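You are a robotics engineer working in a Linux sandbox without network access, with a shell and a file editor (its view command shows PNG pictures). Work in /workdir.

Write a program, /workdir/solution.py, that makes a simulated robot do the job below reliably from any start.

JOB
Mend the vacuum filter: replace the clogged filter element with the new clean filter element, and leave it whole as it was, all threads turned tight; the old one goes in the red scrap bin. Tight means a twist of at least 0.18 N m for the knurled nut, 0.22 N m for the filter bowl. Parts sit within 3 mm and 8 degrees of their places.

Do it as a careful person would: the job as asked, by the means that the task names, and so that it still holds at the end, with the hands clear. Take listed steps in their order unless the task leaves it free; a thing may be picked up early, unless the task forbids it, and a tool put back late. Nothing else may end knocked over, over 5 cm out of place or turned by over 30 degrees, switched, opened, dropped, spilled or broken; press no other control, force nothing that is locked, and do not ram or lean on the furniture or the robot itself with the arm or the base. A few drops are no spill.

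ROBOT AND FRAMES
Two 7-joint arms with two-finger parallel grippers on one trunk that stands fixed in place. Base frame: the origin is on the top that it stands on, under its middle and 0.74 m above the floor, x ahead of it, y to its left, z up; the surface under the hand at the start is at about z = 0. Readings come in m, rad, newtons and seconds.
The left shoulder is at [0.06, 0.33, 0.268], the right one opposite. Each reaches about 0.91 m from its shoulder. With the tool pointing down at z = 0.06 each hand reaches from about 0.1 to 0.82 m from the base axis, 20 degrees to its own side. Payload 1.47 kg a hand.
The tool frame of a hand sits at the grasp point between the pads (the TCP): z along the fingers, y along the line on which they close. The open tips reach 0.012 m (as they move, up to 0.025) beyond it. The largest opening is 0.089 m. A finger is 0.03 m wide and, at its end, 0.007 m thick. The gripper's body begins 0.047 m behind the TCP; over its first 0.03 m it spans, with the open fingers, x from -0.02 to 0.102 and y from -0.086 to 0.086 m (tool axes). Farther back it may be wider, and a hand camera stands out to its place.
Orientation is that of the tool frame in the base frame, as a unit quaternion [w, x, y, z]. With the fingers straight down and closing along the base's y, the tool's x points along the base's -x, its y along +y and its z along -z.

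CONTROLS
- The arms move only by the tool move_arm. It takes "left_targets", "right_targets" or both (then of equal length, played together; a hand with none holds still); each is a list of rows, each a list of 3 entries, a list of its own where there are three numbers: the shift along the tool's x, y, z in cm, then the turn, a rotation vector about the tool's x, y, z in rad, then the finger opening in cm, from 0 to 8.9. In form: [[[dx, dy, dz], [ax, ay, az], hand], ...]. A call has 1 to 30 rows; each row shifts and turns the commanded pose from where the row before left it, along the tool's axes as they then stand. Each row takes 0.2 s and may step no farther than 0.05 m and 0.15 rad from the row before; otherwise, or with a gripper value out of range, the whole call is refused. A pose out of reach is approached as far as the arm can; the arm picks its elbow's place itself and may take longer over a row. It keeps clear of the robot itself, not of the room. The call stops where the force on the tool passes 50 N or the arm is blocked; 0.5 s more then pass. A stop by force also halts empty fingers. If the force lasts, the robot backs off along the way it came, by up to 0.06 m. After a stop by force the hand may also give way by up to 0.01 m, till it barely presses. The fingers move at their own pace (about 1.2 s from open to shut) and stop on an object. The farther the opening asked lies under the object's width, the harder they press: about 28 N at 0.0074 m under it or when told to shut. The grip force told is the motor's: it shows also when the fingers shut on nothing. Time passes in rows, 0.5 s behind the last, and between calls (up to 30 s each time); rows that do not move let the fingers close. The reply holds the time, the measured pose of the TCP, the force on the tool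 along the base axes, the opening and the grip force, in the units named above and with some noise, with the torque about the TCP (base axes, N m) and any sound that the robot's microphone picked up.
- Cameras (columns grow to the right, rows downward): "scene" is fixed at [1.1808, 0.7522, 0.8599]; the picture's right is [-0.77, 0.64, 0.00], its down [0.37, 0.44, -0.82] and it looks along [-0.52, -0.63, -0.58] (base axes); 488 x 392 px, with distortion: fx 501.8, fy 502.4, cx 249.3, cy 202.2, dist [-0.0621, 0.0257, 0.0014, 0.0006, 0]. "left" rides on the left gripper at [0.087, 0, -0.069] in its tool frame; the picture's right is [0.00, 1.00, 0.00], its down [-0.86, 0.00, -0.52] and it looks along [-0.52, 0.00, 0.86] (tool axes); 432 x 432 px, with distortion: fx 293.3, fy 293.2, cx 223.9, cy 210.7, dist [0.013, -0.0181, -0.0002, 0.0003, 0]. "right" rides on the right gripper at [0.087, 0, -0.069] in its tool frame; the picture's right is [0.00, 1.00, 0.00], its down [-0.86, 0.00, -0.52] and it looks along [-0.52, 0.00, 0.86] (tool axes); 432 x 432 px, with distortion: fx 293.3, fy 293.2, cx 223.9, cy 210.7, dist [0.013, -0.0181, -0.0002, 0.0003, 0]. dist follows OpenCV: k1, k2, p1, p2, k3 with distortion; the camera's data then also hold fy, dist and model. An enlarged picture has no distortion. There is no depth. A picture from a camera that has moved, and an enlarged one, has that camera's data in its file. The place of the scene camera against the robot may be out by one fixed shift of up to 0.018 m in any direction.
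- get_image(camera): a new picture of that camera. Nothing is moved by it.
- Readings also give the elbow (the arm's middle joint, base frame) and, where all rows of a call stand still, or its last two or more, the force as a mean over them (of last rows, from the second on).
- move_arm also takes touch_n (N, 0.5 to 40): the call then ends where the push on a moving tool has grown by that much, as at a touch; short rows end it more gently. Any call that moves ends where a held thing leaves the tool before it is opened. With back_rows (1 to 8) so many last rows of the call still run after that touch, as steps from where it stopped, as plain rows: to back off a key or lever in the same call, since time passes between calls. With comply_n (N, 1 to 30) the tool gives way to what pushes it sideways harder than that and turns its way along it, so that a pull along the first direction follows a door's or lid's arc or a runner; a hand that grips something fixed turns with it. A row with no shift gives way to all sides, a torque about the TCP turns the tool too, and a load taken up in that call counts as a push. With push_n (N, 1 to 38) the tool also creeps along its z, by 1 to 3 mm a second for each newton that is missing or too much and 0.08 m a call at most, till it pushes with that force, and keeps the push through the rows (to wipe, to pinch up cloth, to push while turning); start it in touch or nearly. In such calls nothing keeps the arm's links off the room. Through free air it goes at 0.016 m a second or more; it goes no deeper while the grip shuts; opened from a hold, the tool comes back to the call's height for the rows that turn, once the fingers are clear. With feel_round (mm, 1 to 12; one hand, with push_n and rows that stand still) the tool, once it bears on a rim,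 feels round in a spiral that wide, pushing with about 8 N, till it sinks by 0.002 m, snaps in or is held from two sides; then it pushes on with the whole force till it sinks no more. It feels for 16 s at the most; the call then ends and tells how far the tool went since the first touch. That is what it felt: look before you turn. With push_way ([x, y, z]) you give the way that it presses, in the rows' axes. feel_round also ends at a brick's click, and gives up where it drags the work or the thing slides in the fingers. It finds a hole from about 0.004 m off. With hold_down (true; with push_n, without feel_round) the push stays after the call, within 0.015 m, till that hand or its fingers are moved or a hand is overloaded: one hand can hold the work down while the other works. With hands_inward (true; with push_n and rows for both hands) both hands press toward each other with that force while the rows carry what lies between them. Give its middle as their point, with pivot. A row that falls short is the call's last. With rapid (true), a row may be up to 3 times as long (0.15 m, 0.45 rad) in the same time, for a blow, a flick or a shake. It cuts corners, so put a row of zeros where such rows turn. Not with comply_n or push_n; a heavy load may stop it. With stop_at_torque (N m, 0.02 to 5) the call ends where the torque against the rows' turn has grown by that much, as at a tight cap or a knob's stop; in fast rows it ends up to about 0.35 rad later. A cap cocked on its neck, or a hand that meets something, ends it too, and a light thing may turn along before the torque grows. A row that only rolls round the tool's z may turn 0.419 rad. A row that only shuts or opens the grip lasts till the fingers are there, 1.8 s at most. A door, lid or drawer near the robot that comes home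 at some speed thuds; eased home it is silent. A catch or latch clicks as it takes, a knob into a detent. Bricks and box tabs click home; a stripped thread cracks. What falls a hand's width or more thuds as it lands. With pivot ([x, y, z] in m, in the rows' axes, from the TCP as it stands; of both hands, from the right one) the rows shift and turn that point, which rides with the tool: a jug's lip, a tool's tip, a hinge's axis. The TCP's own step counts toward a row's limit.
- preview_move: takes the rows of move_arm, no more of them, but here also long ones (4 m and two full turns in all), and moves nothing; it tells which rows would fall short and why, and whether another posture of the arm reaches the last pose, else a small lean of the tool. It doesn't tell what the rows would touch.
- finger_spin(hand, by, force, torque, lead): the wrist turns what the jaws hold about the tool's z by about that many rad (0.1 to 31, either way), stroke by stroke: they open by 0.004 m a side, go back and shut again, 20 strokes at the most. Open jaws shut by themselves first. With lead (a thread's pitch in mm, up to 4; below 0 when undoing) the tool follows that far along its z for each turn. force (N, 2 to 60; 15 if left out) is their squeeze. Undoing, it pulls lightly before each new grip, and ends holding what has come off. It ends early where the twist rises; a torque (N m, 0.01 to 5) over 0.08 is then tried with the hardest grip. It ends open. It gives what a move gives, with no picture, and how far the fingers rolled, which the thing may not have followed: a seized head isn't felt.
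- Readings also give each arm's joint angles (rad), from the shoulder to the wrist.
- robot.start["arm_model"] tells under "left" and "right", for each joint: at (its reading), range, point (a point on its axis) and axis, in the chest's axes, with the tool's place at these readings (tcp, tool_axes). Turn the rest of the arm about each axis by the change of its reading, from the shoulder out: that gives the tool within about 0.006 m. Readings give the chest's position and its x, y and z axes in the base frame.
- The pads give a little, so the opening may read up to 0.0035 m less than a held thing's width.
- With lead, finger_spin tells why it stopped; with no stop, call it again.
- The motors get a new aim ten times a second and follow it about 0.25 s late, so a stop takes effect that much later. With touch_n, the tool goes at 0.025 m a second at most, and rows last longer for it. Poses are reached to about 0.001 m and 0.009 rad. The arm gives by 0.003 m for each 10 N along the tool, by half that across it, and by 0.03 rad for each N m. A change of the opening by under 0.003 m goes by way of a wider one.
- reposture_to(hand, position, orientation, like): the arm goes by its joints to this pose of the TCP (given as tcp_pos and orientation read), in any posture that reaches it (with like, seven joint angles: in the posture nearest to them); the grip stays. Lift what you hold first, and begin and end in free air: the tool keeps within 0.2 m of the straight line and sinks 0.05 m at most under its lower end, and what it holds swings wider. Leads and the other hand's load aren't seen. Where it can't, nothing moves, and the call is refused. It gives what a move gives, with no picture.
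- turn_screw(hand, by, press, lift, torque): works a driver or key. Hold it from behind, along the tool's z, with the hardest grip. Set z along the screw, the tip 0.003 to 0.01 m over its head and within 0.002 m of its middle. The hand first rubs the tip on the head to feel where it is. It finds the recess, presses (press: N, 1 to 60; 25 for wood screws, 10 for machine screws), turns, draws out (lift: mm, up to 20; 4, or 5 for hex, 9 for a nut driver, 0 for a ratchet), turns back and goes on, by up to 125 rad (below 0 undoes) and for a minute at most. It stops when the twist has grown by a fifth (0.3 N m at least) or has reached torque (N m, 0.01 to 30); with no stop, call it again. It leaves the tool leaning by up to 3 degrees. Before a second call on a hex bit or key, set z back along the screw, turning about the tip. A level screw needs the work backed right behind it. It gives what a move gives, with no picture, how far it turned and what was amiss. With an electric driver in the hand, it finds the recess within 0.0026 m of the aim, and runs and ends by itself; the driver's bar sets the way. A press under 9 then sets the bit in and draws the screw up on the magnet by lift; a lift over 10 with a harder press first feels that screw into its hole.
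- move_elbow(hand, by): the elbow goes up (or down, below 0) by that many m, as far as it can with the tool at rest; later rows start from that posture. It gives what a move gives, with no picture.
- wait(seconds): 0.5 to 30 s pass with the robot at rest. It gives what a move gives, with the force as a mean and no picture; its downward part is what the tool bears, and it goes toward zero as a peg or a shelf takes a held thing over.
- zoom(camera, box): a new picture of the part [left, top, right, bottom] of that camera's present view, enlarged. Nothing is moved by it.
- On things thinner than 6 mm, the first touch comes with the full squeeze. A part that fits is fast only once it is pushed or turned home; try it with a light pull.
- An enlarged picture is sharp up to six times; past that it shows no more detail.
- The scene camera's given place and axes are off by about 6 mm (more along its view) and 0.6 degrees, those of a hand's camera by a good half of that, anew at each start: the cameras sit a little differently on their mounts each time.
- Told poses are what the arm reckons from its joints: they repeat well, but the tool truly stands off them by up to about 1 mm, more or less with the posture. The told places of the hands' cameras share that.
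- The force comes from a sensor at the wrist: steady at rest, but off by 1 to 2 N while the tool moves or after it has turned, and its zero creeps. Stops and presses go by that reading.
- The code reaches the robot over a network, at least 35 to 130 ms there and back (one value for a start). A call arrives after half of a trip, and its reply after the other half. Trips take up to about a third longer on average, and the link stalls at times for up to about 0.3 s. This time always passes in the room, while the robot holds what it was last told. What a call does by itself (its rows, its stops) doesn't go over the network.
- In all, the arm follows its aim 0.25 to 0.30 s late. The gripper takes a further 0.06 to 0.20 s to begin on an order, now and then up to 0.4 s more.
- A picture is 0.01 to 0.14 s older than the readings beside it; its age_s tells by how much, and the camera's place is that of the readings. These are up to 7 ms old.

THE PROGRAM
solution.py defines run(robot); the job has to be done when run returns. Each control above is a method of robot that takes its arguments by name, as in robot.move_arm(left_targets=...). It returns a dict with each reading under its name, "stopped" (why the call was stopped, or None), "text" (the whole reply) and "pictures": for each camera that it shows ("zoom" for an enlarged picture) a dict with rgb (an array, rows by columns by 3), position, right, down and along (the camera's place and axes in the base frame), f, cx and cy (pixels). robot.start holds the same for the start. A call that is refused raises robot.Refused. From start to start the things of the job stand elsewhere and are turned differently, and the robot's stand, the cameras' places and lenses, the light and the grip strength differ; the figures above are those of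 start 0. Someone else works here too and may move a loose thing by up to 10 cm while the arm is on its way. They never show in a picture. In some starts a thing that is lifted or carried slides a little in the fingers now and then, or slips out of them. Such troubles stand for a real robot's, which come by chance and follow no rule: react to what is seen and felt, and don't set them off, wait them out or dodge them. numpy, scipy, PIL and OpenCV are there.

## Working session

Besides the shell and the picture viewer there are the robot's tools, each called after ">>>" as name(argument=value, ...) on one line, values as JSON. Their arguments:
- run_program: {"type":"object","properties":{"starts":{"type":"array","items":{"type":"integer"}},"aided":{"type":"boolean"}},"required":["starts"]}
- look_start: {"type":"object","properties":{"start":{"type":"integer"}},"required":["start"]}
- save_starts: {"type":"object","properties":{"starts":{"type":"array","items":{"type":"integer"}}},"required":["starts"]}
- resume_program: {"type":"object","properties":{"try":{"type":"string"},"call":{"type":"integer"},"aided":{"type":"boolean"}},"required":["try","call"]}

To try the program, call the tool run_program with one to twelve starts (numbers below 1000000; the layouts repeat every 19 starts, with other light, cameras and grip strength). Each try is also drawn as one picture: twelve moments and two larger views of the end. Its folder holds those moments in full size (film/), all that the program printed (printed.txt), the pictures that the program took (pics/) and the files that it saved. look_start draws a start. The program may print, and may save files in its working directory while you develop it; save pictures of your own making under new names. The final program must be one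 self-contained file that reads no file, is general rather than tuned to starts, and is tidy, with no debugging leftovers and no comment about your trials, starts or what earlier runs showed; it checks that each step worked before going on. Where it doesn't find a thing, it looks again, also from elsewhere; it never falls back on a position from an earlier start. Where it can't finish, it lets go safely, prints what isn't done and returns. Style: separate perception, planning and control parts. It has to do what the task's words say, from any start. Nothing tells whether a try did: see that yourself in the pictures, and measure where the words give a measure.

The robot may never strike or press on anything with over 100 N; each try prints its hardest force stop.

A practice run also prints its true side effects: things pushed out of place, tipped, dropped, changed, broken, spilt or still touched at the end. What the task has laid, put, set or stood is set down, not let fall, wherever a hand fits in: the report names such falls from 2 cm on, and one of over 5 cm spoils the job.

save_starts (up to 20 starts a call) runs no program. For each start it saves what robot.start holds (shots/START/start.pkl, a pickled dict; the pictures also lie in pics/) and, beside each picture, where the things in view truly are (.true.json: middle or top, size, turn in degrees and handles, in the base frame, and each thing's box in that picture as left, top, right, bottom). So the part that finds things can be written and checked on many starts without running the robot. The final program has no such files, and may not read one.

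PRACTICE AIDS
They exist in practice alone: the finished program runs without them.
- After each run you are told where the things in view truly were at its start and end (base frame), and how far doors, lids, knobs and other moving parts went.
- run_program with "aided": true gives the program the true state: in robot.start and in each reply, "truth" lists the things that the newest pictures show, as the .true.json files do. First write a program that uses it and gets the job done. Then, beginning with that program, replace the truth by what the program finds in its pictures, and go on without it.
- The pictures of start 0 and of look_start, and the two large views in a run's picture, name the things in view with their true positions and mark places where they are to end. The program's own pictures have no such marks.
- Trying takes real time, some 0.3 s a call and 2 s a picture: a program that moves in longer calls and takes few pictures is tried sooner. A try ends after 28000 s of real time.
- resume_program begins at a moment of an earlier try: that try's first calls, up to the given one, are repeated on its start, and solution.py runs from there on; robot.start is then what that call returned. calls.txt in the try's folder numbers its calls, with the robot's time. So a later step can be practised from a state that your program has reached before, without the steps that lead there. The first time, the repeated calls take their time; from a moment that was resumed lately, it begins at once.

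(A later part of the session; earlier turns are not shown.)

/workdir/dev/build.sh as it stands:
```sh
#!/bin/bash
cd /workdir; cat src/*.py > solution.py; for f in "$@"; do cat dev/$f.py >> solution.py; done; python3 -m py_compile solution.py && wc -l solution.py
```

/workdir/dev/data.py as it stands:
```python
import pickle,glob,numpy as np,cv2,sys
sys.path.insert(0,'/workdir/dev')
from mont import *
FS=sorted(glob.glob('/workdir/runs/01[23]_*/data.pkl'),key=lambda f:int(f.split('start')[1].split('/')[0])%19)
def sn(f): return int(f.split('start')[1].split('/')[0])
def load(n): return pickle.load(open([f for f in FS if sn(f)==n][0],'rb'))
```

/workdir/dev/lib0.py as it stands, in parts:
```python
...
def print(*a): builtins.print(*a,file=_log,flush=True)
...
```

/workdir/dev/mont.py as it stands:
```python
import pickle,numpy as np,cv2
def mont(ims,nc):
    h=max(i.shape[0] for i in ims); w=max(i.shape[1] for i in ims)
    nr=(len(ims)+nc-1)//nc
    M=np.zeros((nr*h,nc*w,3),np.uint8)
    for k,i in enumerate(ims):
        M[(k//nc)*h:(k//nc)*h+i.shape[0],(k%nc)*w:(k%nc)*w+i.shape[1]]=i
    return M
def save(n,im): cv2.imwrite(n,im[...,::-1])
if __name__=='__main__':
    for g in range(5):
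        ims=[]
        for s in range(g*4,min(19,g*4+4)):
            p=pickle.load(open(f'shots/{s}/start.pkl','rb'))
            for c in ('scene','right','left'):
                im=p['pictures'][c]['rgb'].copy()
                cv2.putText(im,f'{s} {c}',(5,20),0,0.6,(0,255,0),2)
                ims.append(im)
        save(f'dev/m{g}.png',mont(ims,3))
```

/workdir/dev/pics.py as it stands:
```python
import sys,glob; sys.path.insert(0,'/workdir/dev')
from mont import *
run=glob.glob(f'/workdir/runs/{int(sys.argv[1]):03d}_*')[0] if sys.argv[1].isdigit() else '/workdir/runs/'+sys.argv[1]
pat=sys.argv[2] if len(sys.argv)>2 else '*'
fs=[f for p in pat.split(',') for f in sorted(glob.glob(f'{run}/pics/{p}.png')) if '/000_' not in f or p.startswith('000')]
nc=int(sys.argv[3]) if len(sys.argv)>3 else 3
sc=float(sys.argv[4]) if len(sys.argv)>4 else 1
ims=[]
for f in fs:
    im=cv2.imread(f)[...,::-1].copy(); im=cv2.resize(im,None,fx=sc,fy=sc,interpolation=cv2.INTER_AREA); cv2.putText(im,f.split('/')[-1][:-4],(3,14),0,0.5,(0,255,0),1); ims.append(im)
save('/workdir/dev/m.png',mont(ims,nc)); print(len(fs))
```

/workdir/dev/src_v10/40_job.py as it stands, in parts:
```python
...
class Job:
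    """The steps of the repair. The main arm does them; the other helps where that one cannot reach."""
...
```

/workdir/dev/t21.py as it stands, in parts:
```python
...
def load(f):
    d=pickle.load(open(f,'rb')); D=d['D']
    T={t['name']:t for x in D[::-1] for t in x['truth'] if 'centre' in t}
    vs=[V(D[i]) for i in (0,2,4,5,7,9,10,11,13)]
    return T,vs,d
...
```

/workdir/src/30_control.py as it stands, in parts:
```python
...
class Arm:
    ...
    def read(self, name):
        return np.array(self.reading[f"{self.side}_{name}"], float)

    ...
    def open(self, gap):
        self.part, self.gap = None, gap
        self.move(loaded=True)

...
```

View /workdir/dev/m.png

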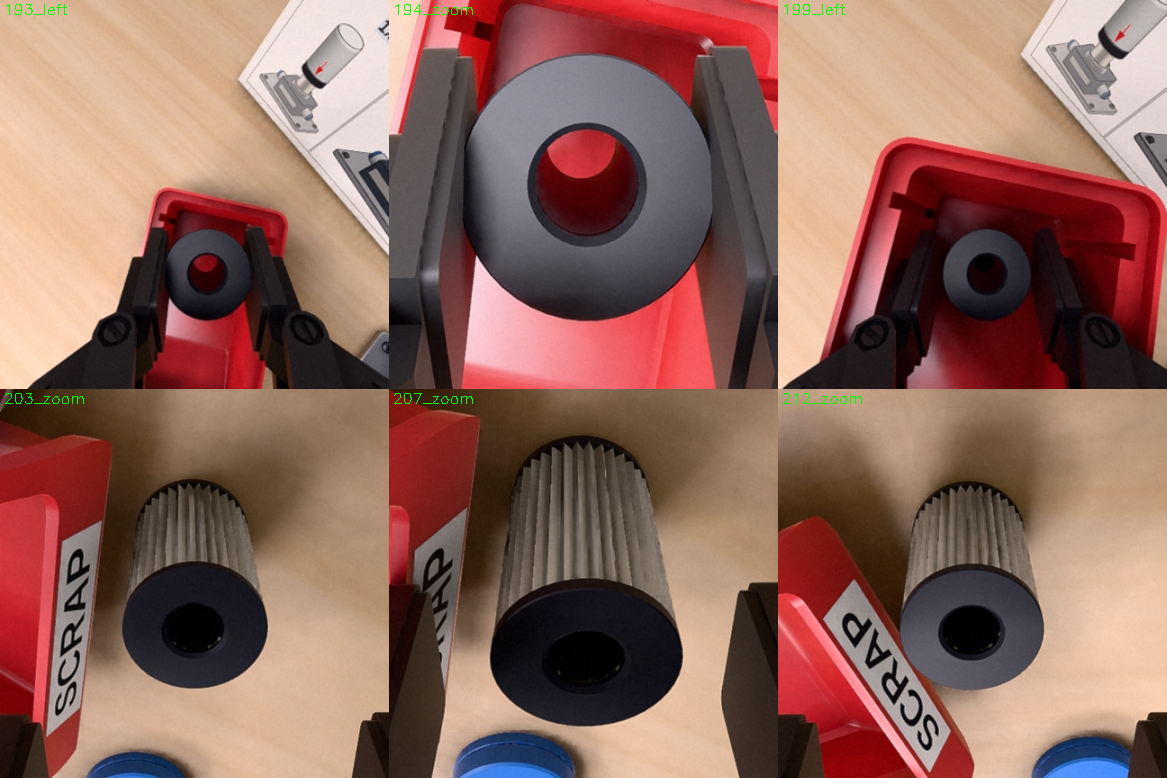

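View /workdir/dev/m0.png

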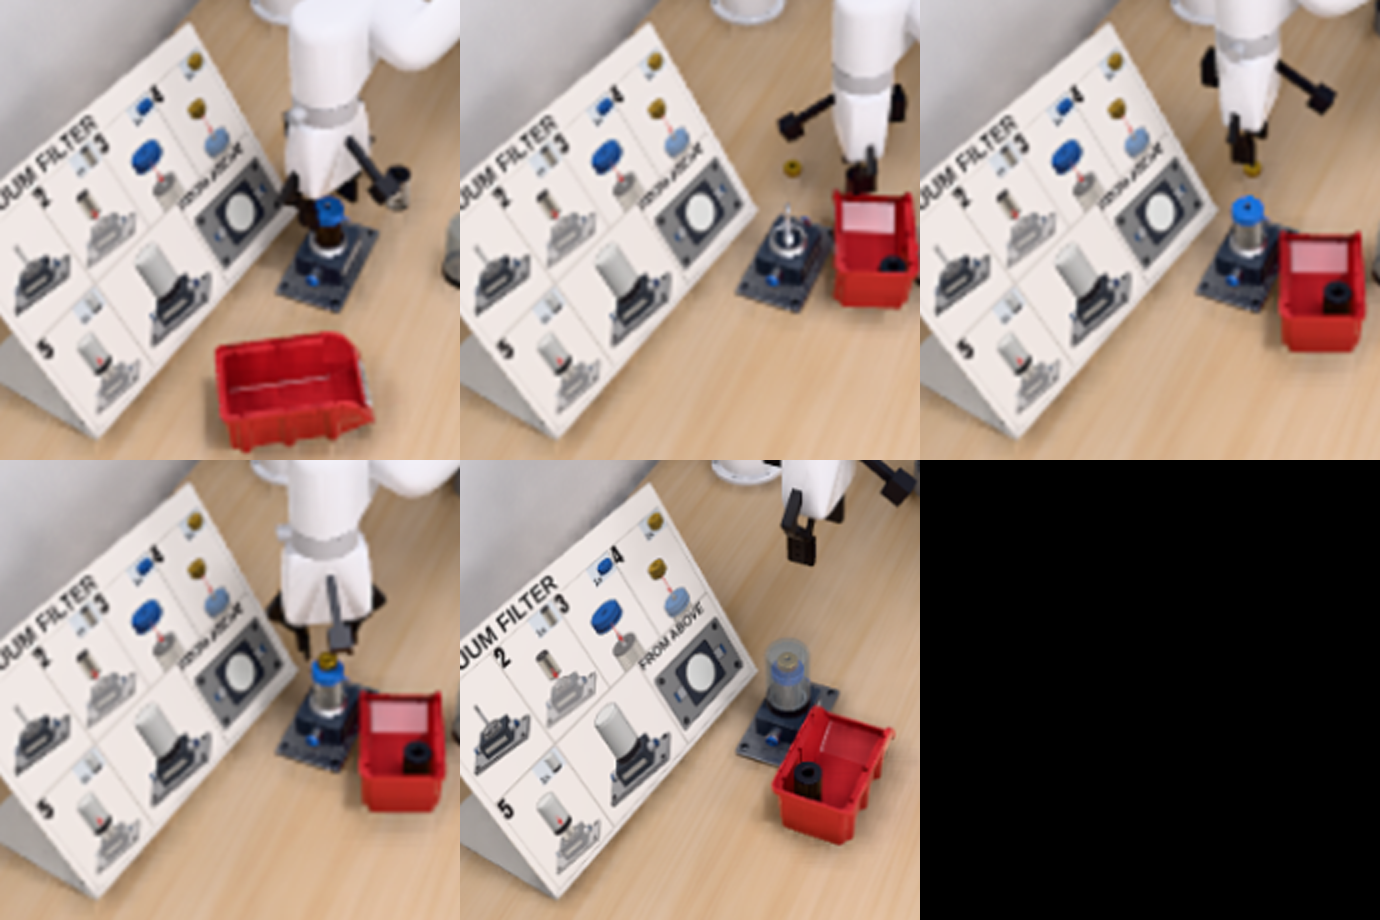

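```bash
cd /workdir && cat > dev/binmove.py <<'E'
import sys,glob,cv2,numpy as np,os
def red(f):
    im=cv2.imread(f).astype(float); b,g,r=np.moveaxis(im,-1,0)
    m=((r>2.2*g)&(r>2.0*b)&(r>60)).astype(np.uint8)
    return cv2.morphologyEx(m,cv2.MORPH_OPEN,np.ones((3,3)))
for d in sorted(glob.glob('/workdir/runs/'+sys.argv[1])):
    fs=sorted(glob.glob(d+'/film/*.png'))
    if len(fs)<2: continue
    ms=[red(f) for f in fs]
    a=np.max(ms[:5],0); a=cv2.dilate(a,np.ones((3,3)))
    out=[(m&~a.astype(bool)).sum()/max(ms[0].sum(),m.sum(),1) for m in ms]
    if max(out)>float(sys.argv[2]): print(os.path.basename(d),int(d.split('start')[-1])%19,ms[0].sum(),np.round(out[5:],2))
E
python3 dev/binmove.py '0*' 0.02; cat dev/wrap.py
```

```text
027_start199 9 4593 [0.   0.   0.05 0.05 0.   0.   0.  ]
034_start222 13 4920 [0.   0.   0.   0.   0.   0.   0.16]
046_start294 9 4075 [0.05 0.   0.07 0.1  0.07 0.   0.  ]
047_start312 8 0 [0.   0.   0.07 0.07 0.1  0.07 0.08]
047_start313 9 6118 [0.12 0.12 0.13 0.13 0.13 0.11 0.13]
048_start312 8 0 [0.   0.07 0.07 0.08 0.09 0.09 0.1 ]
049_start332 9 4847 [0.   0.   0.   0.   0.06 0.01 0.  ]
051_start351 9 4541 [0.04 0.   0.   0.08 0.05 0.01 0.  ]
058_start5015 18 4129 [0.   0.   0.   0.   0.   0.06 0.09]
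059_start5015 18 4129 [0.   0.   0.   0.   0.   0.   0.03]
061_start5025 9 2188 [0.   0.07 0.07 0.   0.   0.   0.  ]
064_start361 0 4396 [0.04 0.04 0.   0.   0.   0.   0.  ]
064_start367 6 3618 [0.   0.   0.   0.48 0.49 0.5  0.56]


# ---- development logging
import time as _time, traceback as _tb, pickle as _pk
np.set_printoptions(precision=4,suppress=True,linewidth=220)
_log=open('log.txt','w'); _rec=open('rec.pkl','wb')
_QUIET=False
def _p(*a): print(*a,file=_log,flush=True)
def _fmt(x):
    if isinstance(x,Lie): return f'Lie{np.round(x.foot*1e3,1)}{np.round(x.axis,2)}'
    if isinstance(x,Pose): return f'Pose{np.round(x.pos*1e3,1)},{x.yaw:.2f},{x.tilt:.2f}'
    if isinstance(x,Part): return x.name
    if isinstance(x,(list,tuple)): return '['+','.join(_fmt(i) for i in x[:4])+']'
    if isinstance(x,(float,np.floating)): return f'{x:.4f}'
    if isinstance(x,np.ndarray): return str(x) if x.size<7 else 'arr'
    return str(x) if isinstance(x,(str,int,bool,np.bool_,type(None))) else '.'
def _trace(owner,name,enter=False):
    f=owner[name] if isinstance(owner,dict) else getattr(owner,name)
    def g(*a,**k):
        if enter and name!='reachable': _p('>>',name,_fmt(a[1:]))
        t=_time.process_time()
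        try: r=f(*a,**k)
        except Exception as e:
            if not hasattr(e,'_s'): _p('!!',name,repr(e)); e._s=1; _QUIET and 'slipped' in str(e) or print('!!',name,e)
            raise
        if not enter or r is not None: _p('  =',name,_fmt(a[1][:1] if name=='reachable' else a[1:2]),_fmt(r),f'{_time.process_time()-t:.1f}s')
        if name=='take': _p('  = grip',_fmt(a[0].grip))
        if name=='calibrate': _p('  = stud',a[0].bench.stud,a[0].arm.eye_shift)
        return r
    if isinstance(owner,dict): owner[name]=g
    else: setattr(owner,name,g)
for _n in list(globals()):
    if _n.startswith('fit_') or _n in('find_filter','find_bin'): _trace(globals(),_n)
for _n in('suspects',): _trace(Bench,_n)
_trace(Arm,'take',True)
for _n,_f in list(vars(Job).items()):
    if callable(_f) and _n not in('__init__','steps','way_to','over','grip_pose','middle_yaw','see_fitted','see_held','see_loose','withdraw','look_round','look_over','turn_round','look_about','approach','travel','let_go','attempt','choose_arm','use','regrip'): _trace(Job,_n,True)
class _Proxy:
    def __init__(s,r): s._r=r; s.Refused=r.Refused; s.start={k:v for k,v in r.start.items() if k!='truth'}; s._n=0; s._T={}
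    def __getattr__(s,name):
        def f(**k):
            s._n+=1
            try: r=getattr(s._r,name)(**k)
            except s.Refused as e: _pk.dump((s._n,name,k,str(e)),_rec); _p('   ',s._n,name,'REFUSED',e); raise
            _pk.dump((s._n,name,k,r),_rec); _rec.flush()
            side=k.get('hand') or ('left' if 'left_targets' in k else 'right')
            o={a:b for a,b in k.items() if 'targets' not in a}
            if name=='preview_move':
                if 'every row is in reach' not in r: _p('   ',s._n,'preview',r['text'][:200].replace('\n',' '))
            elif side+'_tcp_pos' in r:
                g=lambda n:r[side+'_'+n]
                ex={a[:14]:(b[:150] if isinstance(b,str) else b) for a,b in r.items() if not a.startswith(('left','right','chest','stopped in','stops so','hardest press','stopped ('))  and a not in('text','pictures','truth','time_s') and b is not None}
                if 'stopped' in ex: ex['stopped']=ex['stopped'].replace('stopped in row ','').split('; the commanded')[0].replace('the force on the tool changed by as much as was asked','touch').replace('the torque grew by the amount asked','torque')
                _p('   ',s._n,r['time_s'],side[0],name[:11],len(k.get(side+'_targets',[])),o or '',np.round(np.array(g('tcp_pos'))*1e3,1),'F',g('wrist_force'),'Tz',g('torque')[2],'gap',g('finger_gap'),g('finger_force'),'q',np.round(g('joint angles'),1),'el',round(float((np.array(g('elbow'))-SHOULDERS[side])@heading(bearing(side,np.array(g('tcp_pos')))+np.pi/2)),2),ex or '')
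            else: _p('   ',s._n,name,o)
            for t in r.get('truth',[]):
                if 'centre' in t:
                    v=(t['centre'],t['tilt'])
                    if s._T.get(t['name'])!=v: _p('        T',t['name'],t['centre'],'tilt',t['tilt'],'yaw',t['yaw'],t['foot_top_z'])
                    s._T[t['name']]=v
            return {a:b for a,b in r.items() if a!='truth'}
        return f
_run=run
def run(robot):
    _pk.dump((0,'start',{},robot.start),_rec)
    try: _run(_Proxy(robot))
    except Exception:
        _p(_tb.format_exc()); print(_tb.format_exc()[-100:])
_bif=bin_is_filled
def bin_is_filled(view,b):
    _p('  = filled',view.share(OLD.colour, bin_floor(b) + OLD.radius * UP, 0.01).max()); return _bif(view,b)
```

```bash
cd /workdir && cat > dev/pscrap.py <<'E'
_steps=Job.steps
Job.steps=lambda s:_steps(s)[:6]
E
dev/build.sh wrap pscrap; cat dev/l.sh
```

```text
1952 solution.py
#!/bin/bash
# l.sh RUN FROM TO
sed -n "$2,$3p" /workdir/runs/*$1/log.txt | grep -v -E "^ +[0-9]+ (zoom|get_image)|>> straighten" | sed "s/{'hand.*like[^}]*}//; s/move_arm/mv/; s/.stops so far.*//; s/.hardest press.*//; s/'//g; s/  */ /g; s/\[ /[/g" | cut -c1-${W:-230}
```

>>> run_program(starts=[367], aided=true)

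```text
start 367: the program ran to its end; ended at 286 s after 166 calls; force stops 0; side effects: scrap bin is still touched; picture: runs/065_start367/film.png
truly, at the start (base frame, m): clean filter element middle [0.441, 0.005, 0.028], turned 81.0 degrees; baffle cap middle [0.58, -0.04, 0.1], turned 180.0 degrees; knurled nut middle [0.58, -0.04, 0.114], turned 180.0 degrees; filter bowl middle [0.58, -0.04, 0.088], turned 180.0 degrees; clogged filter element middle [0.58, -0.04, 0.07], turned -180.0 degrees; red scrap bin top [0.809, -0.001, 0.003], turned -149.0 degrees; leaflet middle [0.703, -0.243, 0.133], turned 171.0 degrees
truly, at the end (base frame, m): knurled nut middle [0.42, -0.1, 0.008], turned 118.0 degrees; filter bowl middle [0.53, 0.13, 0.046], turned -36.0 degrees; clogged filter element middle [0.831, -0.024, 0.099], turned 101.0 degrees; red scrap bin middle [0.803, 0.01, 0.105], turned -148.0 degrees; leaflet middle [0.703, -0.243, 0.133], turned 171.0 degrees
The element is changed, nut and bowl are tight, and the old element is in the bin.
```

```bash
cd /workdir && grep -n "find_bin" runs/065_start367/log.txt; n=$(grep -n ">> scrap" runs/065_start367/log.txt | cut -d: -f1); dev/l.sh 065_start367 $n 999
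```

```text
26:  = find_bin [] [[ 0.818 -0.002  0.   ],3.2114] 1.5s
49:  = find_bin [] [[ 0.838 -0.01   0.   ],2.0944] 1.8s
>> scrap []
>> way_into_bin []
 = reachable [[-0.0024,Pose[823. -17.9 71.9],-0.81,0.70]] [-0.0024,Pose[823. -17.9 71.9],-0.81,0.70] 0.3s
 = way_into_bin [] [left,Pose[823. -17.9 71.9],-0.81,0.70] 1.0s
>> take_off [clogged element,0.7000]
 = reachable [[0.0237,Pose[572.9 -44.7 96.9],0.58,0.70]] [0.0237,Pose[572.9 -44.7 96.9],0.58,0.70] 0.0s
 151 260.4 l mv 13 [573.4 -45.2 154.3] F [0.1, -0.4, 0.5] Tz 0.06 gap 0.0528 0.0 q [1. 0.6 -0.2 1.6 -0.7 1. 1.8] el -0.06 
 = fit_on_stud [clogged element] [0.8851,Lie[580.5 -39.9 42.8][-0. -0. 1.]] 0.2s
 153 263.8 l mv 12 {touch_n: 6} [572.9 -44.4 96.7] F [-0.3, -0.1, -0.2] Tz 0.0 gap 0.0528 0.0 q [1. 0.7 -0.2 1.6 -0.8 0.9 1.9] el -0.07 
 154 265.2 l mv 1 [572.9 -44.6 97. ] F [-0.2, -0.1, 0.1] Tz -0.02 gap 0.0338 25.2 q [1. 0.7 -0.2 1.6 -0.8 0.9 1.9] el -0.07 
 T clogged filter element [0.58, -0.039, 0.07] tilt 0 yaw -180.0 [0.042, 0.098]
>> lift [clogged element,Lie[579.9 -40.1 42.8][0. 0. 1.]]
>> take [clogged element,Lie[579.9 -40.1 42.8][0. 0. 1.]]
 = grip Lie[-28.7 -0. 46.7][0.65 0. -0.76]
 155 266.4 l mv 3 {touch_n: 12} [572.8 -44.3 105.2] F [0.1, 0.1, 0.0] Tz -0.01 gap 0.0338 25.3 q [1. 0.7 -0.2 1.6 -0.8 0.9 1.9] el -0.07 
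 T clogged filter element [0.58, -0.039, 0.078] tilt 0 yaw -180.0 [0.05, 0.106]
 156 267.8 l mv 4 [572.8 -44.1 191.6] F [0.3, 0.1, -0.8] Tz 0.02 gap 0.0338 25.9 q [1. 0.5 -0.2 1.6 -0.7 1. 1.8] el -0.06 
 T clogged filter element [0.58, -0.039, 0.165] tilt 0 yaw -180.0 [0.136, 0.193]
>> fetch [clogged element,left,0.7000]
>> put_in_bin []
 = reachable [[-0.0028,Pose[823.1 -18. 71.2],-0.81,0.70]] [-0.0028,Pose[823.1 -18. 71.2],-0.81,0.70] 0.3s
 158 270.4 l mv 5 [573.3 -44.3 192.8] F [0.1, 0.0, -0.2] Tz -0.02 gap 0.0338 25.6 q [0.6 0.6 0. 1.3 -0. 1.2 1.2] el 0.0 
 T clogged filter element [0.564, -0.05, 0.167] tilt 40 yaw 173.0 [0.13, 0.203]
 159 273.0 l reposture_t 0 [572.7 -44.8 191.9] F [0.2, -0.1, -0.2] Tz -0.02 gap 0.0338 25.1 q [0.6 0.6 0.1 1.3 -0. 1.2 -0.4] el 0.01 
 T clogged filter element [0.567, -0.035, 0.166] tilt 40 yaw 81.0 [0.129, 0.203]
 160 276.7 l mv 15 [822.9 -18. 165.7] F [-0.1, -0.1, 0.1] Tz 0.01 gap 0.0338 25.5 q [0.3 1.1 0.2 0.8 0.2 0.6 -0.6] el 0.03 
 T clogged filter element [0.829, -0.024, 0.138] tilt 0 yaw 100.0 [0.11, 0.166]
 = fit_held [clogged element] [0.8920,Lie[829.2 -24.8 110.7][-0. -0. 1.]] 0.4s
>> take [clogged element,Lie[829.2 -24.8 110.7][-0. -0. 1.]]
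 = grip Lie[-28.4 0. 48. ][0.65 -0. -0.76]
>> set_down [Pose[823.1 -18. 71.2],-0.81,0.70,0.0441]
 163 283.2 l mv 30 {touch_n: 3} [823.9 -18.4 58.3] F [-0.1, 0.2, 0.8] Tz 0.0 gap 0.0338 25.5 q [0.3 1.3 0.2 0.8 0.2 0.5 -0.7] el 0.03 {stopped: 26 (left hand): touch}
 T clogged filter element [0.83, -0.024, 0.031] tilt 0 yaw 100.0 [0.003, 0.059]
 164 284.5 l mv 1 [823.4 -18.5 58.8] F [0.2, -0.5, 1.6] Tz 0.01 gap 0.0433 0.1 q [0.3 1.3 0.2 0.8 0.2 0.5 -0.7] el 0.03 
 T clogged filter element [0.83, -0.024, 0.032] tilt 1 yaw 101.0 [0.003, 0.06]
 T red scrap bin [0.803, 0.01, 0.038] tilt 1 yaw -148.0 [0.0, 0.076]
 165 285.6 l mv 2 [823.7 -18. 125.8] F [0.2, 0.0, -1.1] Tz -0.01 gap 0.0433 0.0 q [0.3 1.1 0.2 0.9 0.2 0.5 -0.6] el 0.03 
 T clogged filter element [0.831, -0.024, 0.099] tilt 1 yaw 101.0 [0.07, 0.127]
 T red scrap bin [0.803, 0.01, 0.105] tilt 1 yaw -148.0 [0.066, 0.144]
 = filled 1.0
```

View /workdir/runs/065_start367/film.png

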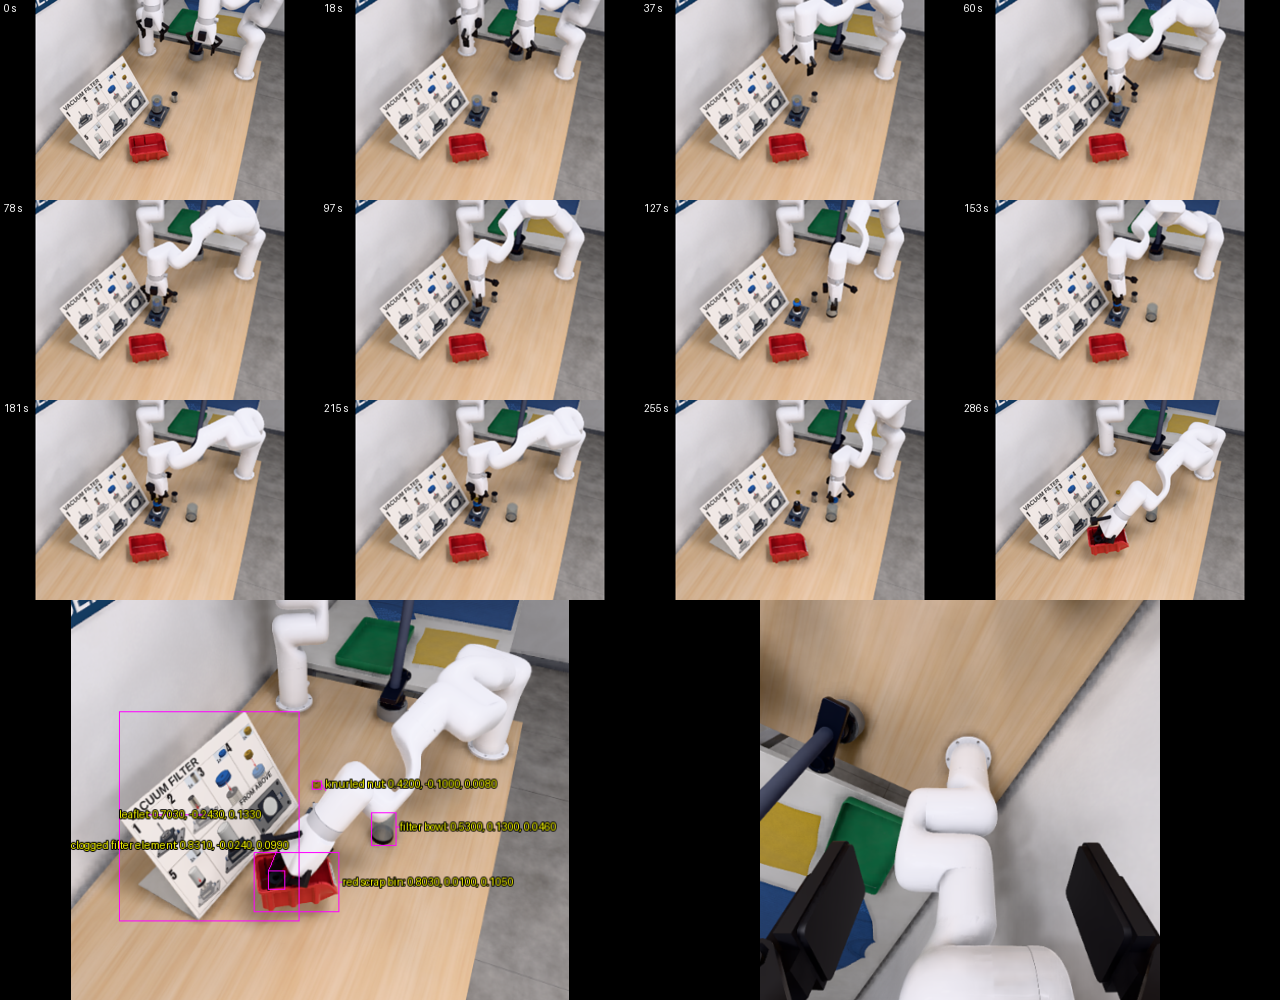

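```bash
cd /workdir && cat > dev/binerr.py <<'E'
import glob,json,re,numpy as np,pickle,os
T={}
for f in glob.glob('/workdir/shots/*/pics/*.true.json'):
    s=int(f.split('/')[3])
    j=json.load(open(f)); j=j if isinstance(j,list) else j.get('things',j)
    for t in j:
        if 'bin' in t['name'] and 'centre' in t: T[s%19]=(t['centre'],t['yaw'])
T.setdefault(6,([0.802,0.010,0],-149)); T.setdefault(0,([0.709,0.088,0],162)); T.setdefault(1,([0.722,-0.002,0],-163)); T.setdefault(7,([0.008,0.199,0],-82))
if __name__=='__main__':
  print(sorted(T))
  E={}
  for f in sorted(glob.glob('/workdir/runs/0[3-9]*/log.txt')):
    s=int(f.split('start')[-1].split('/')[0]); L=[l for l in open(f) if '= find_bin' in l and 'None' not in l]
    if s%19 not in T:
        for l in open(f):
            if 'T red scrap' in l: x=[float(v) for v in re.findall(r'-?\d+\.?\d*',l)]; T[s%19]=(x[:3],x[4]); print(s%19,T[s%19]); break
    if L: E.setdefault(s%19,[]).append((f.split('/')[3],[float(v) for v in re.findall(r'-?\d+\.\d*',L[-1])]))
  for k in sorted(E):
    if k in T: print(k,T[k],' '.join(f"{n[:3]}:{1e3*np.hypot(x[0]-T[k][0][0],x[1]-T[k][0][1]):.0f}/{(np.degrees(x[3])-T[k][1]+180)%360-180:.0f}" for n,x in E[k]))
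E
python3 dev/binerr.py; python3 dev/pics.py 064_start367 '00[1-9]_*,01[0-9]_*,02[0-9]_*' 4 0.7
```

```text
[0, 1, 2, 3, 4, 5, 6, 7, 8, 9, 10, 11, 12, 14, 15, 17]
13 ([0.744, 0.066, 0.038], -159.0)
18 ([0.866, 0.062, 0.038], 164.0)
16 ([0.746, 0.077, 0.038], -159.0)
0 ([0.709, 0.088, 0], 162) 030:6/2 035:4/2 037:4/2 037:11/2 039:2/-2 049:4/2 054:6/2 061:5/-2
1 ([0.722, -0.002, 0], -163) 035:6/-1 038:4/-1 046:9/-1 047:6/-1 049:3/-1 054:10/-1 061:6/-1
2 ([0.288, 0.443, 0.038], -91.0) 035:4/-1 038:5/-1 046:8/-1 047:7/-1 049:6/-1 061:8/-1
3 ([0.227, 0.222, 0.038], -117.0) 032:11/1 033:9/1 034:9/1 035:8/1 036:4/1 038:5/1 046:7/5 049:4/5 061:2/1
4 ([0.192, 0.195, 0.038], -99.0) 030:2/3 033:2/3 034:2/3 035:2/-1 038:4/-1 047:5/-1 049:5/3 058:5/-1
5 ([0.227, 0.071, 0.038], -62.0) 035:3/-2 039:4/2 046:11/2 061:11/2
6 ([0.802, 0.01, 0], -149) 030:3/173 035:10/177 036:6/177 037:4/-3 039:6/-3 054:6/-3 058:4/-3 065:41/-91
7 ([0.008, 0.199, 0], -82) 032:8/-2 034:8/-2 035:6/2 036:8/-2 037:4/-2 039:9/2 046:9/2 047:7/-2 049:7/2 054:9/2 061:6/-2 062:6/-2
8 ([0.224, 0.169, 0.038], -112.0) 030:5/4 031:5/4 033:5/4 035:4/-0 039:4/-0 047:5/-0 048:5/-0 049:5/4 058:5/4
9 ([0.351, 0.057, 0.038], -174.0) 035:5/2 037:11/-2 039:3/2 046:3/2 046:4/2 047:3/2 049:4/2 054:3/2 061:3/2
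10 ([0.215, 0.152, 0.038], -90.0) 032:4/-2 033:5/-2 034:4/-2 035:5/-2 036:5/-2 038:5/2 039:3/2 058:7/2
11 ([0.428, 0.28, 0.038], -164.0) 035:8/-0 038:4/-0 039:7/-0 046:4/-0 046:6/-0 061:6/-0 063:6/-0
12 ([0.253, 0.201, 0.038], -128.0) 032:5/-4 033:5/-4 034:5/-4 036:4/0 038:3/0 039:6/0 047:5/0 049:3/0 058:5/0
13 ([0.744, 0.066, 0.038], -159.0) 032:8/-1 033:8/-1 034:8/-1 036:24/-93 038:6/-1 039:6/-5 049:7/-1 054:7/-1 061:6/-1
14 ([0.255, 0.177, 0.038], -93.0) 032:7/1 036:11/1 037:12/1 038:6/1 039:6/-3 047:10/1 058:6/-3
15 ([0.173, 0.17, 0.038], -87.0) 032:4/3 036:5/3 037:4/3 038:6/3 049:4/-1 061:5/-1
16 ([0.746, 0.077, 0.038], -159.0) 032:10/-1 036:8/-1 038:16/-5 046:14/-1 046:9/-1 054:13/-1 058:6/-1
17 ([0.319, 0.189, 0.038], -56.0) 032:3/-0 036:3/-0 038:6/-0 049:3/-0
18 ([0.866, 0.062, 0.038], 164.0) 032:6/-4 036:4/-0 037:6/-0 039:8/-0 046:6/-0 052:6/-0 053:6/-0 054:6/-0 055:6/-0 056:6/-0 057:6/-0 058:6/-0 059:6/-0 060:6/-0
11
```

View /workdir/dev/m.png

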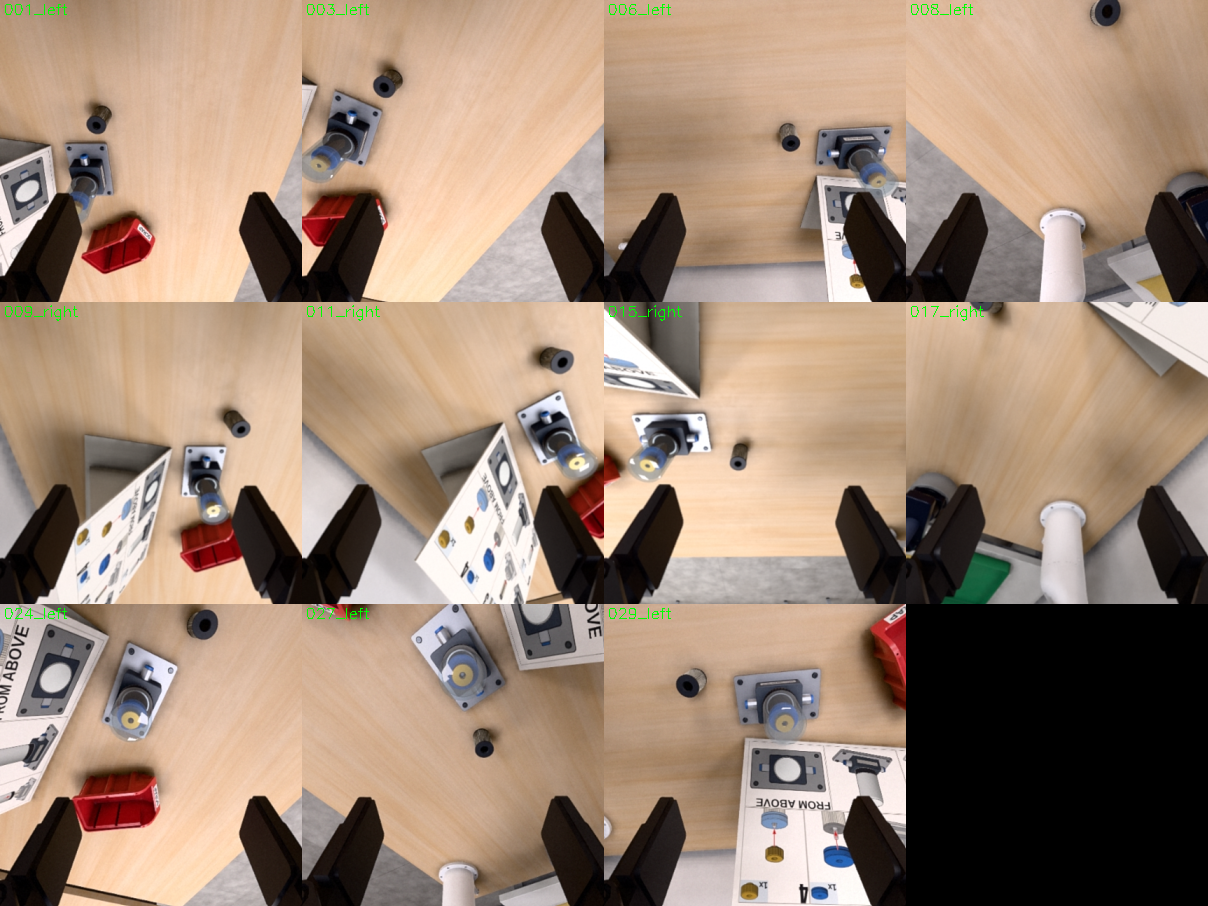

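```bash
cd /workdir && cat > dev/t40.py <<'E'
import glob,re,numpy as np,sys
sys.path.insert(0,'dev')
from binerr import T
T[13]=([0.744, 0.066, 0.038], -159.0);T[18]=([0.866, 0.062, 0.038], 164.0);T[16]=([0.746, 0.077, 0.038], -159.0)
E={}
for f in sorted(glob.glob('/workdir/runs/0[3-9]*/log.txt')):
    s=int(f.split('start')[-1].split('/')[0]); L=open(f).read().split('\n')
    if int(f.split('/')[3][:3])<36: continue
    for i,l in enumerate(L):
        if l.startswith('>> set_down') and '0.0441' in l:
            x=[float(v) for v in re.findall(r'-?\d+\.\d*',l)]
            m=[float(re.findall(r'-?\d+\.\d*',k)[0]) for k in L[:i] if '= reachable' in k][-1]
            mv=[k for k in L[i:i+14] if 'move_arm' in k and 'touch_n' not in k]
            if not mv: continue
            z=[float(v) for v in re.findall(r'-?\d+\.\d*',mv[0].split('move_arm')[1])]
            rel=(np.degrees(x[3])-T[s%19][1]-90+180)%360-180
            E.setdefault(s%19,[]).append(f"m{m*1e3:.0f} t{x[4]:.2f} y{rel:.0f} z{x[2]:.0f}>{z[2]:.0f} F{z[5]:.0f}")
for k in sorted(E): print(k,' | '.join(E[k][-5:]))
E
python3 dev/t40.py; cat dev/sol.py dev/data.py | head -60; nproc; free -g | head -2
```

```text
0 m17 t0.00 y87 z62>62 F-0 | m17 t0.00 y87 z61>60 F0 | m16 t0.00 y99 z62>60 F0 | m16 t0.00 y99 z61>58 F0
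1 m10 t0.25 y80 z61>61 F0 | m9 t-0.25 y-91 z67>60 F0 | m10 t0.25 y80 z61>61 F-0
2 m16 t0.00 y97 z60>55 F0 | m17 t0.00 y84 z62>61 F-0 | m17 t0.00 y96 z61>61 F0 | m17 t0.00 y84 z61>126 F0 | m17 t0.00 y95 z61>61 F0
3 m17 t0.00 y100 z60>124 F0 | m17 t0.00 y100 z61>60 F0 | m17 t0.00 y88 z60>60 F0 | m17 t0.00 y100 z61>60 F0 | m18 t0.00 y100 z62>61 F0
4 m16 t0.00 y85 z62>61 F0 | m17 t0.00 y96 z60>61 F-0 | m17 t0.00 y85 z60>60 F0
5 m16 t0.00 y-76 z60>60 F0 | m17 t0.00 y84 z60>60 F0 | m17 t0.00 y84 z61>61 F0
6 m6 t0.50 y84 z60>59 F0 | m5 t0.50 y84 z66>59 F0 | m5 t0.50 y83 z60>60 F1 | m5 t0.50 y84 z66>59 F0 | m-3 t0.70 y13 z71>59 F2
7 m9 t-0.45 y-82 z59>59 F-0 | m9 t-0.45 y-82 z61>170 F-0 | m9 t-0.33 y-117 z63>72 F0 | m10 t-0.45 y-82 z60>60 F-0 | m9 t-0.45 y-83 z60>60 F-0
8 m17 t0.00 y82 z60>60 F0 | m18 t0.00 y82 z62>62 F-0 | m17 t0.00 y82 z60>60 F0
9 m17 t0.00 y86 z60>60 F0 | m17 t0.00 y86 z62>61 F0 | m16 t0.00 y86 z60>60 F-0 | m17 t0.00 y86 z61>61 F0 | m17 t0.00 y98 z61>61 F0
10 m17 t0.00 y83 z61>60 F0 | m18 t0.00 y83 z61>61 F0 | m17 t0.00 y83 z61>60 F-0 | m17 t0.00 y83 z60>60 F0
11 m17 t0.00 y77 z61>60 F0 | m17 t0.00 y100 z61>60 F0 | m17 t0.00 y77 z60>60 F-0 | m17 t0.00 y77 z60>60 F0
12 m17 t0.00 y96 z61>60 F0 | m16 t0.00 y96 z60>59 F0 | m17 t0.00 y96 z61>61 F0 | m17 t0.00 y96 z61>61 F0 | m17 t0.00 y96 z61>62 F-0
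13 m14 t-0.25 y176 z61>60 F0 | m12 t0.25 y82 z60>61 F-0 | m13 t0.26 y82 z60>61 F0 | m12 t0.25 y82 z61>62 F0
14 m17 t0.00 y82 z60>60 F0 | m17 t0.00 y83 z61>61 F0 | m18 t0.00 y95 z62>61 F0 | m17 t0.00 y83 z60>60 F0 | m17 t0.00 y95 z60>60 F0
15 m17 t0.00 y-75 z61>61 F-0 | m17 t0.00 y-75 z62>62 F0 | m16 t0.00 y-75 z61>61 F0 | m16 t0.00 y74 z61>60 F0 | m16 t0.00 y74 z61>61 F-0
16 m12 t0.25 y83 z61>60 F0 | m12 t0.25 y83 z61>61 F0 | m13 t-0.25 y-90 z60>60 F0 | m12 t0.25 y83 z60>60 F-0 | m13 t0.25 y83 z60>61 F0
17 m16 t0.00 y98 z60>60 F0 | m17 t0.00 y98 z61>61 F0 | m17 t0.00 y-86 z62>62 F0
18 m2 t0.70 y88 z72>60 F0 | m0 t0.70 y87 z72>59 F0 | m1 t0.70 y88 z72>127 F-0 | m1 t0.70 y88 z57>57 F0 | m0 t0.70 y87 z72>58 F0
import os; os.environ["OMP_NUM_THREADS"]=os.environ["OPENBLAS_NUM_THREADS"]="1"
import sys,types,glob,pickle,time,numpy as np,cv2
sys.path.insert(0,'/workdir/dev')
from mont import mont,save
from state import records
S=types.ModuleType('sol_'); sys.modules['sol_']=S
exec(compile(''.join(open(f).read() for f in sorted(glob.glob('/workdir/src/*.py'))),'/workdir/solution.py','exec'),S.__dict__)
globals().update({k:v for k,v in S.__dict__.items() if not k.startswith('__')})
np.set_printoptions(precision=3,suppress=True,linewidth=200)
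NAMES={'filter bowl':BOWL,'knurled nut':NUT,'baffle cap':CAP,'clean filter element':NEW,'clogged filter element':OLD}
def tool(r,side): return np.array(r[side+'_tcp_pos']),Rotation.from_quat(np.roll(r[side+'_orientation'],-1)).as_matrix()
def draw(view,part,lies,size=400,text=''):
    k=size/view.rgb.shape[0]; im=cv2.resize(view.rgb,None,fx=k,fy=k,interpolation=cv2.INTER_AREA if k<1 else cv2.INTER_CUBIC)
    for lie,col in zip(lies,((0,255,0),(255,0,255),(255,255,0))):
        for u,v in (view.project(part_edges(part,lie,view.eye)[0])[0]+.5)*k-.5: cv2.circle(im,(int(round(u)),int(round(v))),0,col,-1)
    cv2.putText(im,text,(2,12),0,.45,(0,255,0)); return im
def calls(run): return {n:(name,k,r) for n,name,k,r in records(glob.glob(f'/workdir/runs/*{run}')[-1].split('/')[-1])}
def zoomview(C,n,shift=0.0): return View(C[n][2]['pictures']['zoom'],shift)
def asview(d): v=object.__new__(View); v.__dict__.update(d); return v
def dataset(kind):
    out=[]
    for f in sorted(glob.glob('/workdir/runs/*/ds.pkl')):
        with open(f,'rb') as h:
            try:
                while True:
                    x=pickle.load(h)
                    if x[0]==kind: out.append((f.split('/')[-2],{p.name:p for p in NAMES.values()}[x[1]],x[2],[asview(d) for d in x[3]],*x[4:]))
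            except EOFError: pass
    return out
import re,os
def nums(s): return np.array([float(x) for x in re.findall(r'-?\d+\.?\d*(?:e-?\d+)?',s)])
def exams(pattern):
    """(run, call, part, views, middle, logged match, logged lie) of each examine in the runs."""
    out=[]
    for d in sorted(glob.glob(f'/workdir/runs/{pattern}')):
        if not os.path.exists(d+'/exams.pkl'):
            res=[]; shift=None; z=[]; C=None
            for l in open(d+'/log.txt'):
                if '= stud' in l: shift=nums(l)[3:]
                elif l.startswith('>> examine'): name=l.split('[')[1].split(',')[0]; mid=nums(l); z=[]
                elif ' zoom ' in l: z.append(int(l.split()[0]))
                elif '= fit_anyhow' in l and shift is not None:
                    C=C or calls(d.split('/')[-1]); vs=[]
                    for n in z:
                        cam=C[n][1]['camera']; m=n-1
                        while isinstance(C[m][2],str) or cam+'_tcp_pos' not in C[m][2]: m-=1
                        vs.append((C[n][2]['pictures']['zoom'],tool(C[m][2],cam)[1]@shift))
                    res.append((z[0],name,vs,mid,nums(l)))
            pickle.dump(res,open(d+'/exams.pkl','wb'))
        for n,name,vs,mid,x in pickle.load(open(d+'/exams.pkl','rb')):
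            out.append((d.split('/')[-1],n,{p.name:p for p in NAMES.values()}[name],[View(*v) for v in vs],mid,x[0],Lie(x[1:4]/1e3,unit(x[4:7]))))
    return out
def revive(x):
    if isinstance(x,list): return [revive(i) for i in x]
    if not isinstance(x,tuple): return x
    if x[0]=='@part': return {p.name:p for p in NAMES.values()}[x[1]]
    if x[0]=='@tuple': return tuple(revive(i) for i in x[1])
    o=object.__new__(getattr(S,x[1])); o.__dict__.update({k:revive(v) for k,v in x[3].items()}); return o
def fits(pattern):
    return [(f.split('/')[-2],n,name,revive(a),revive(r)) for f in sorted(glob.glob(f'/workdir/runs/{pattern}/fits.pkl')) for n,name,a,r in pickle.load(open(f,'rb'))]
2
               total        used        free      shared  buff/cache   available
Mem:               3           0           3           0           0           3
```

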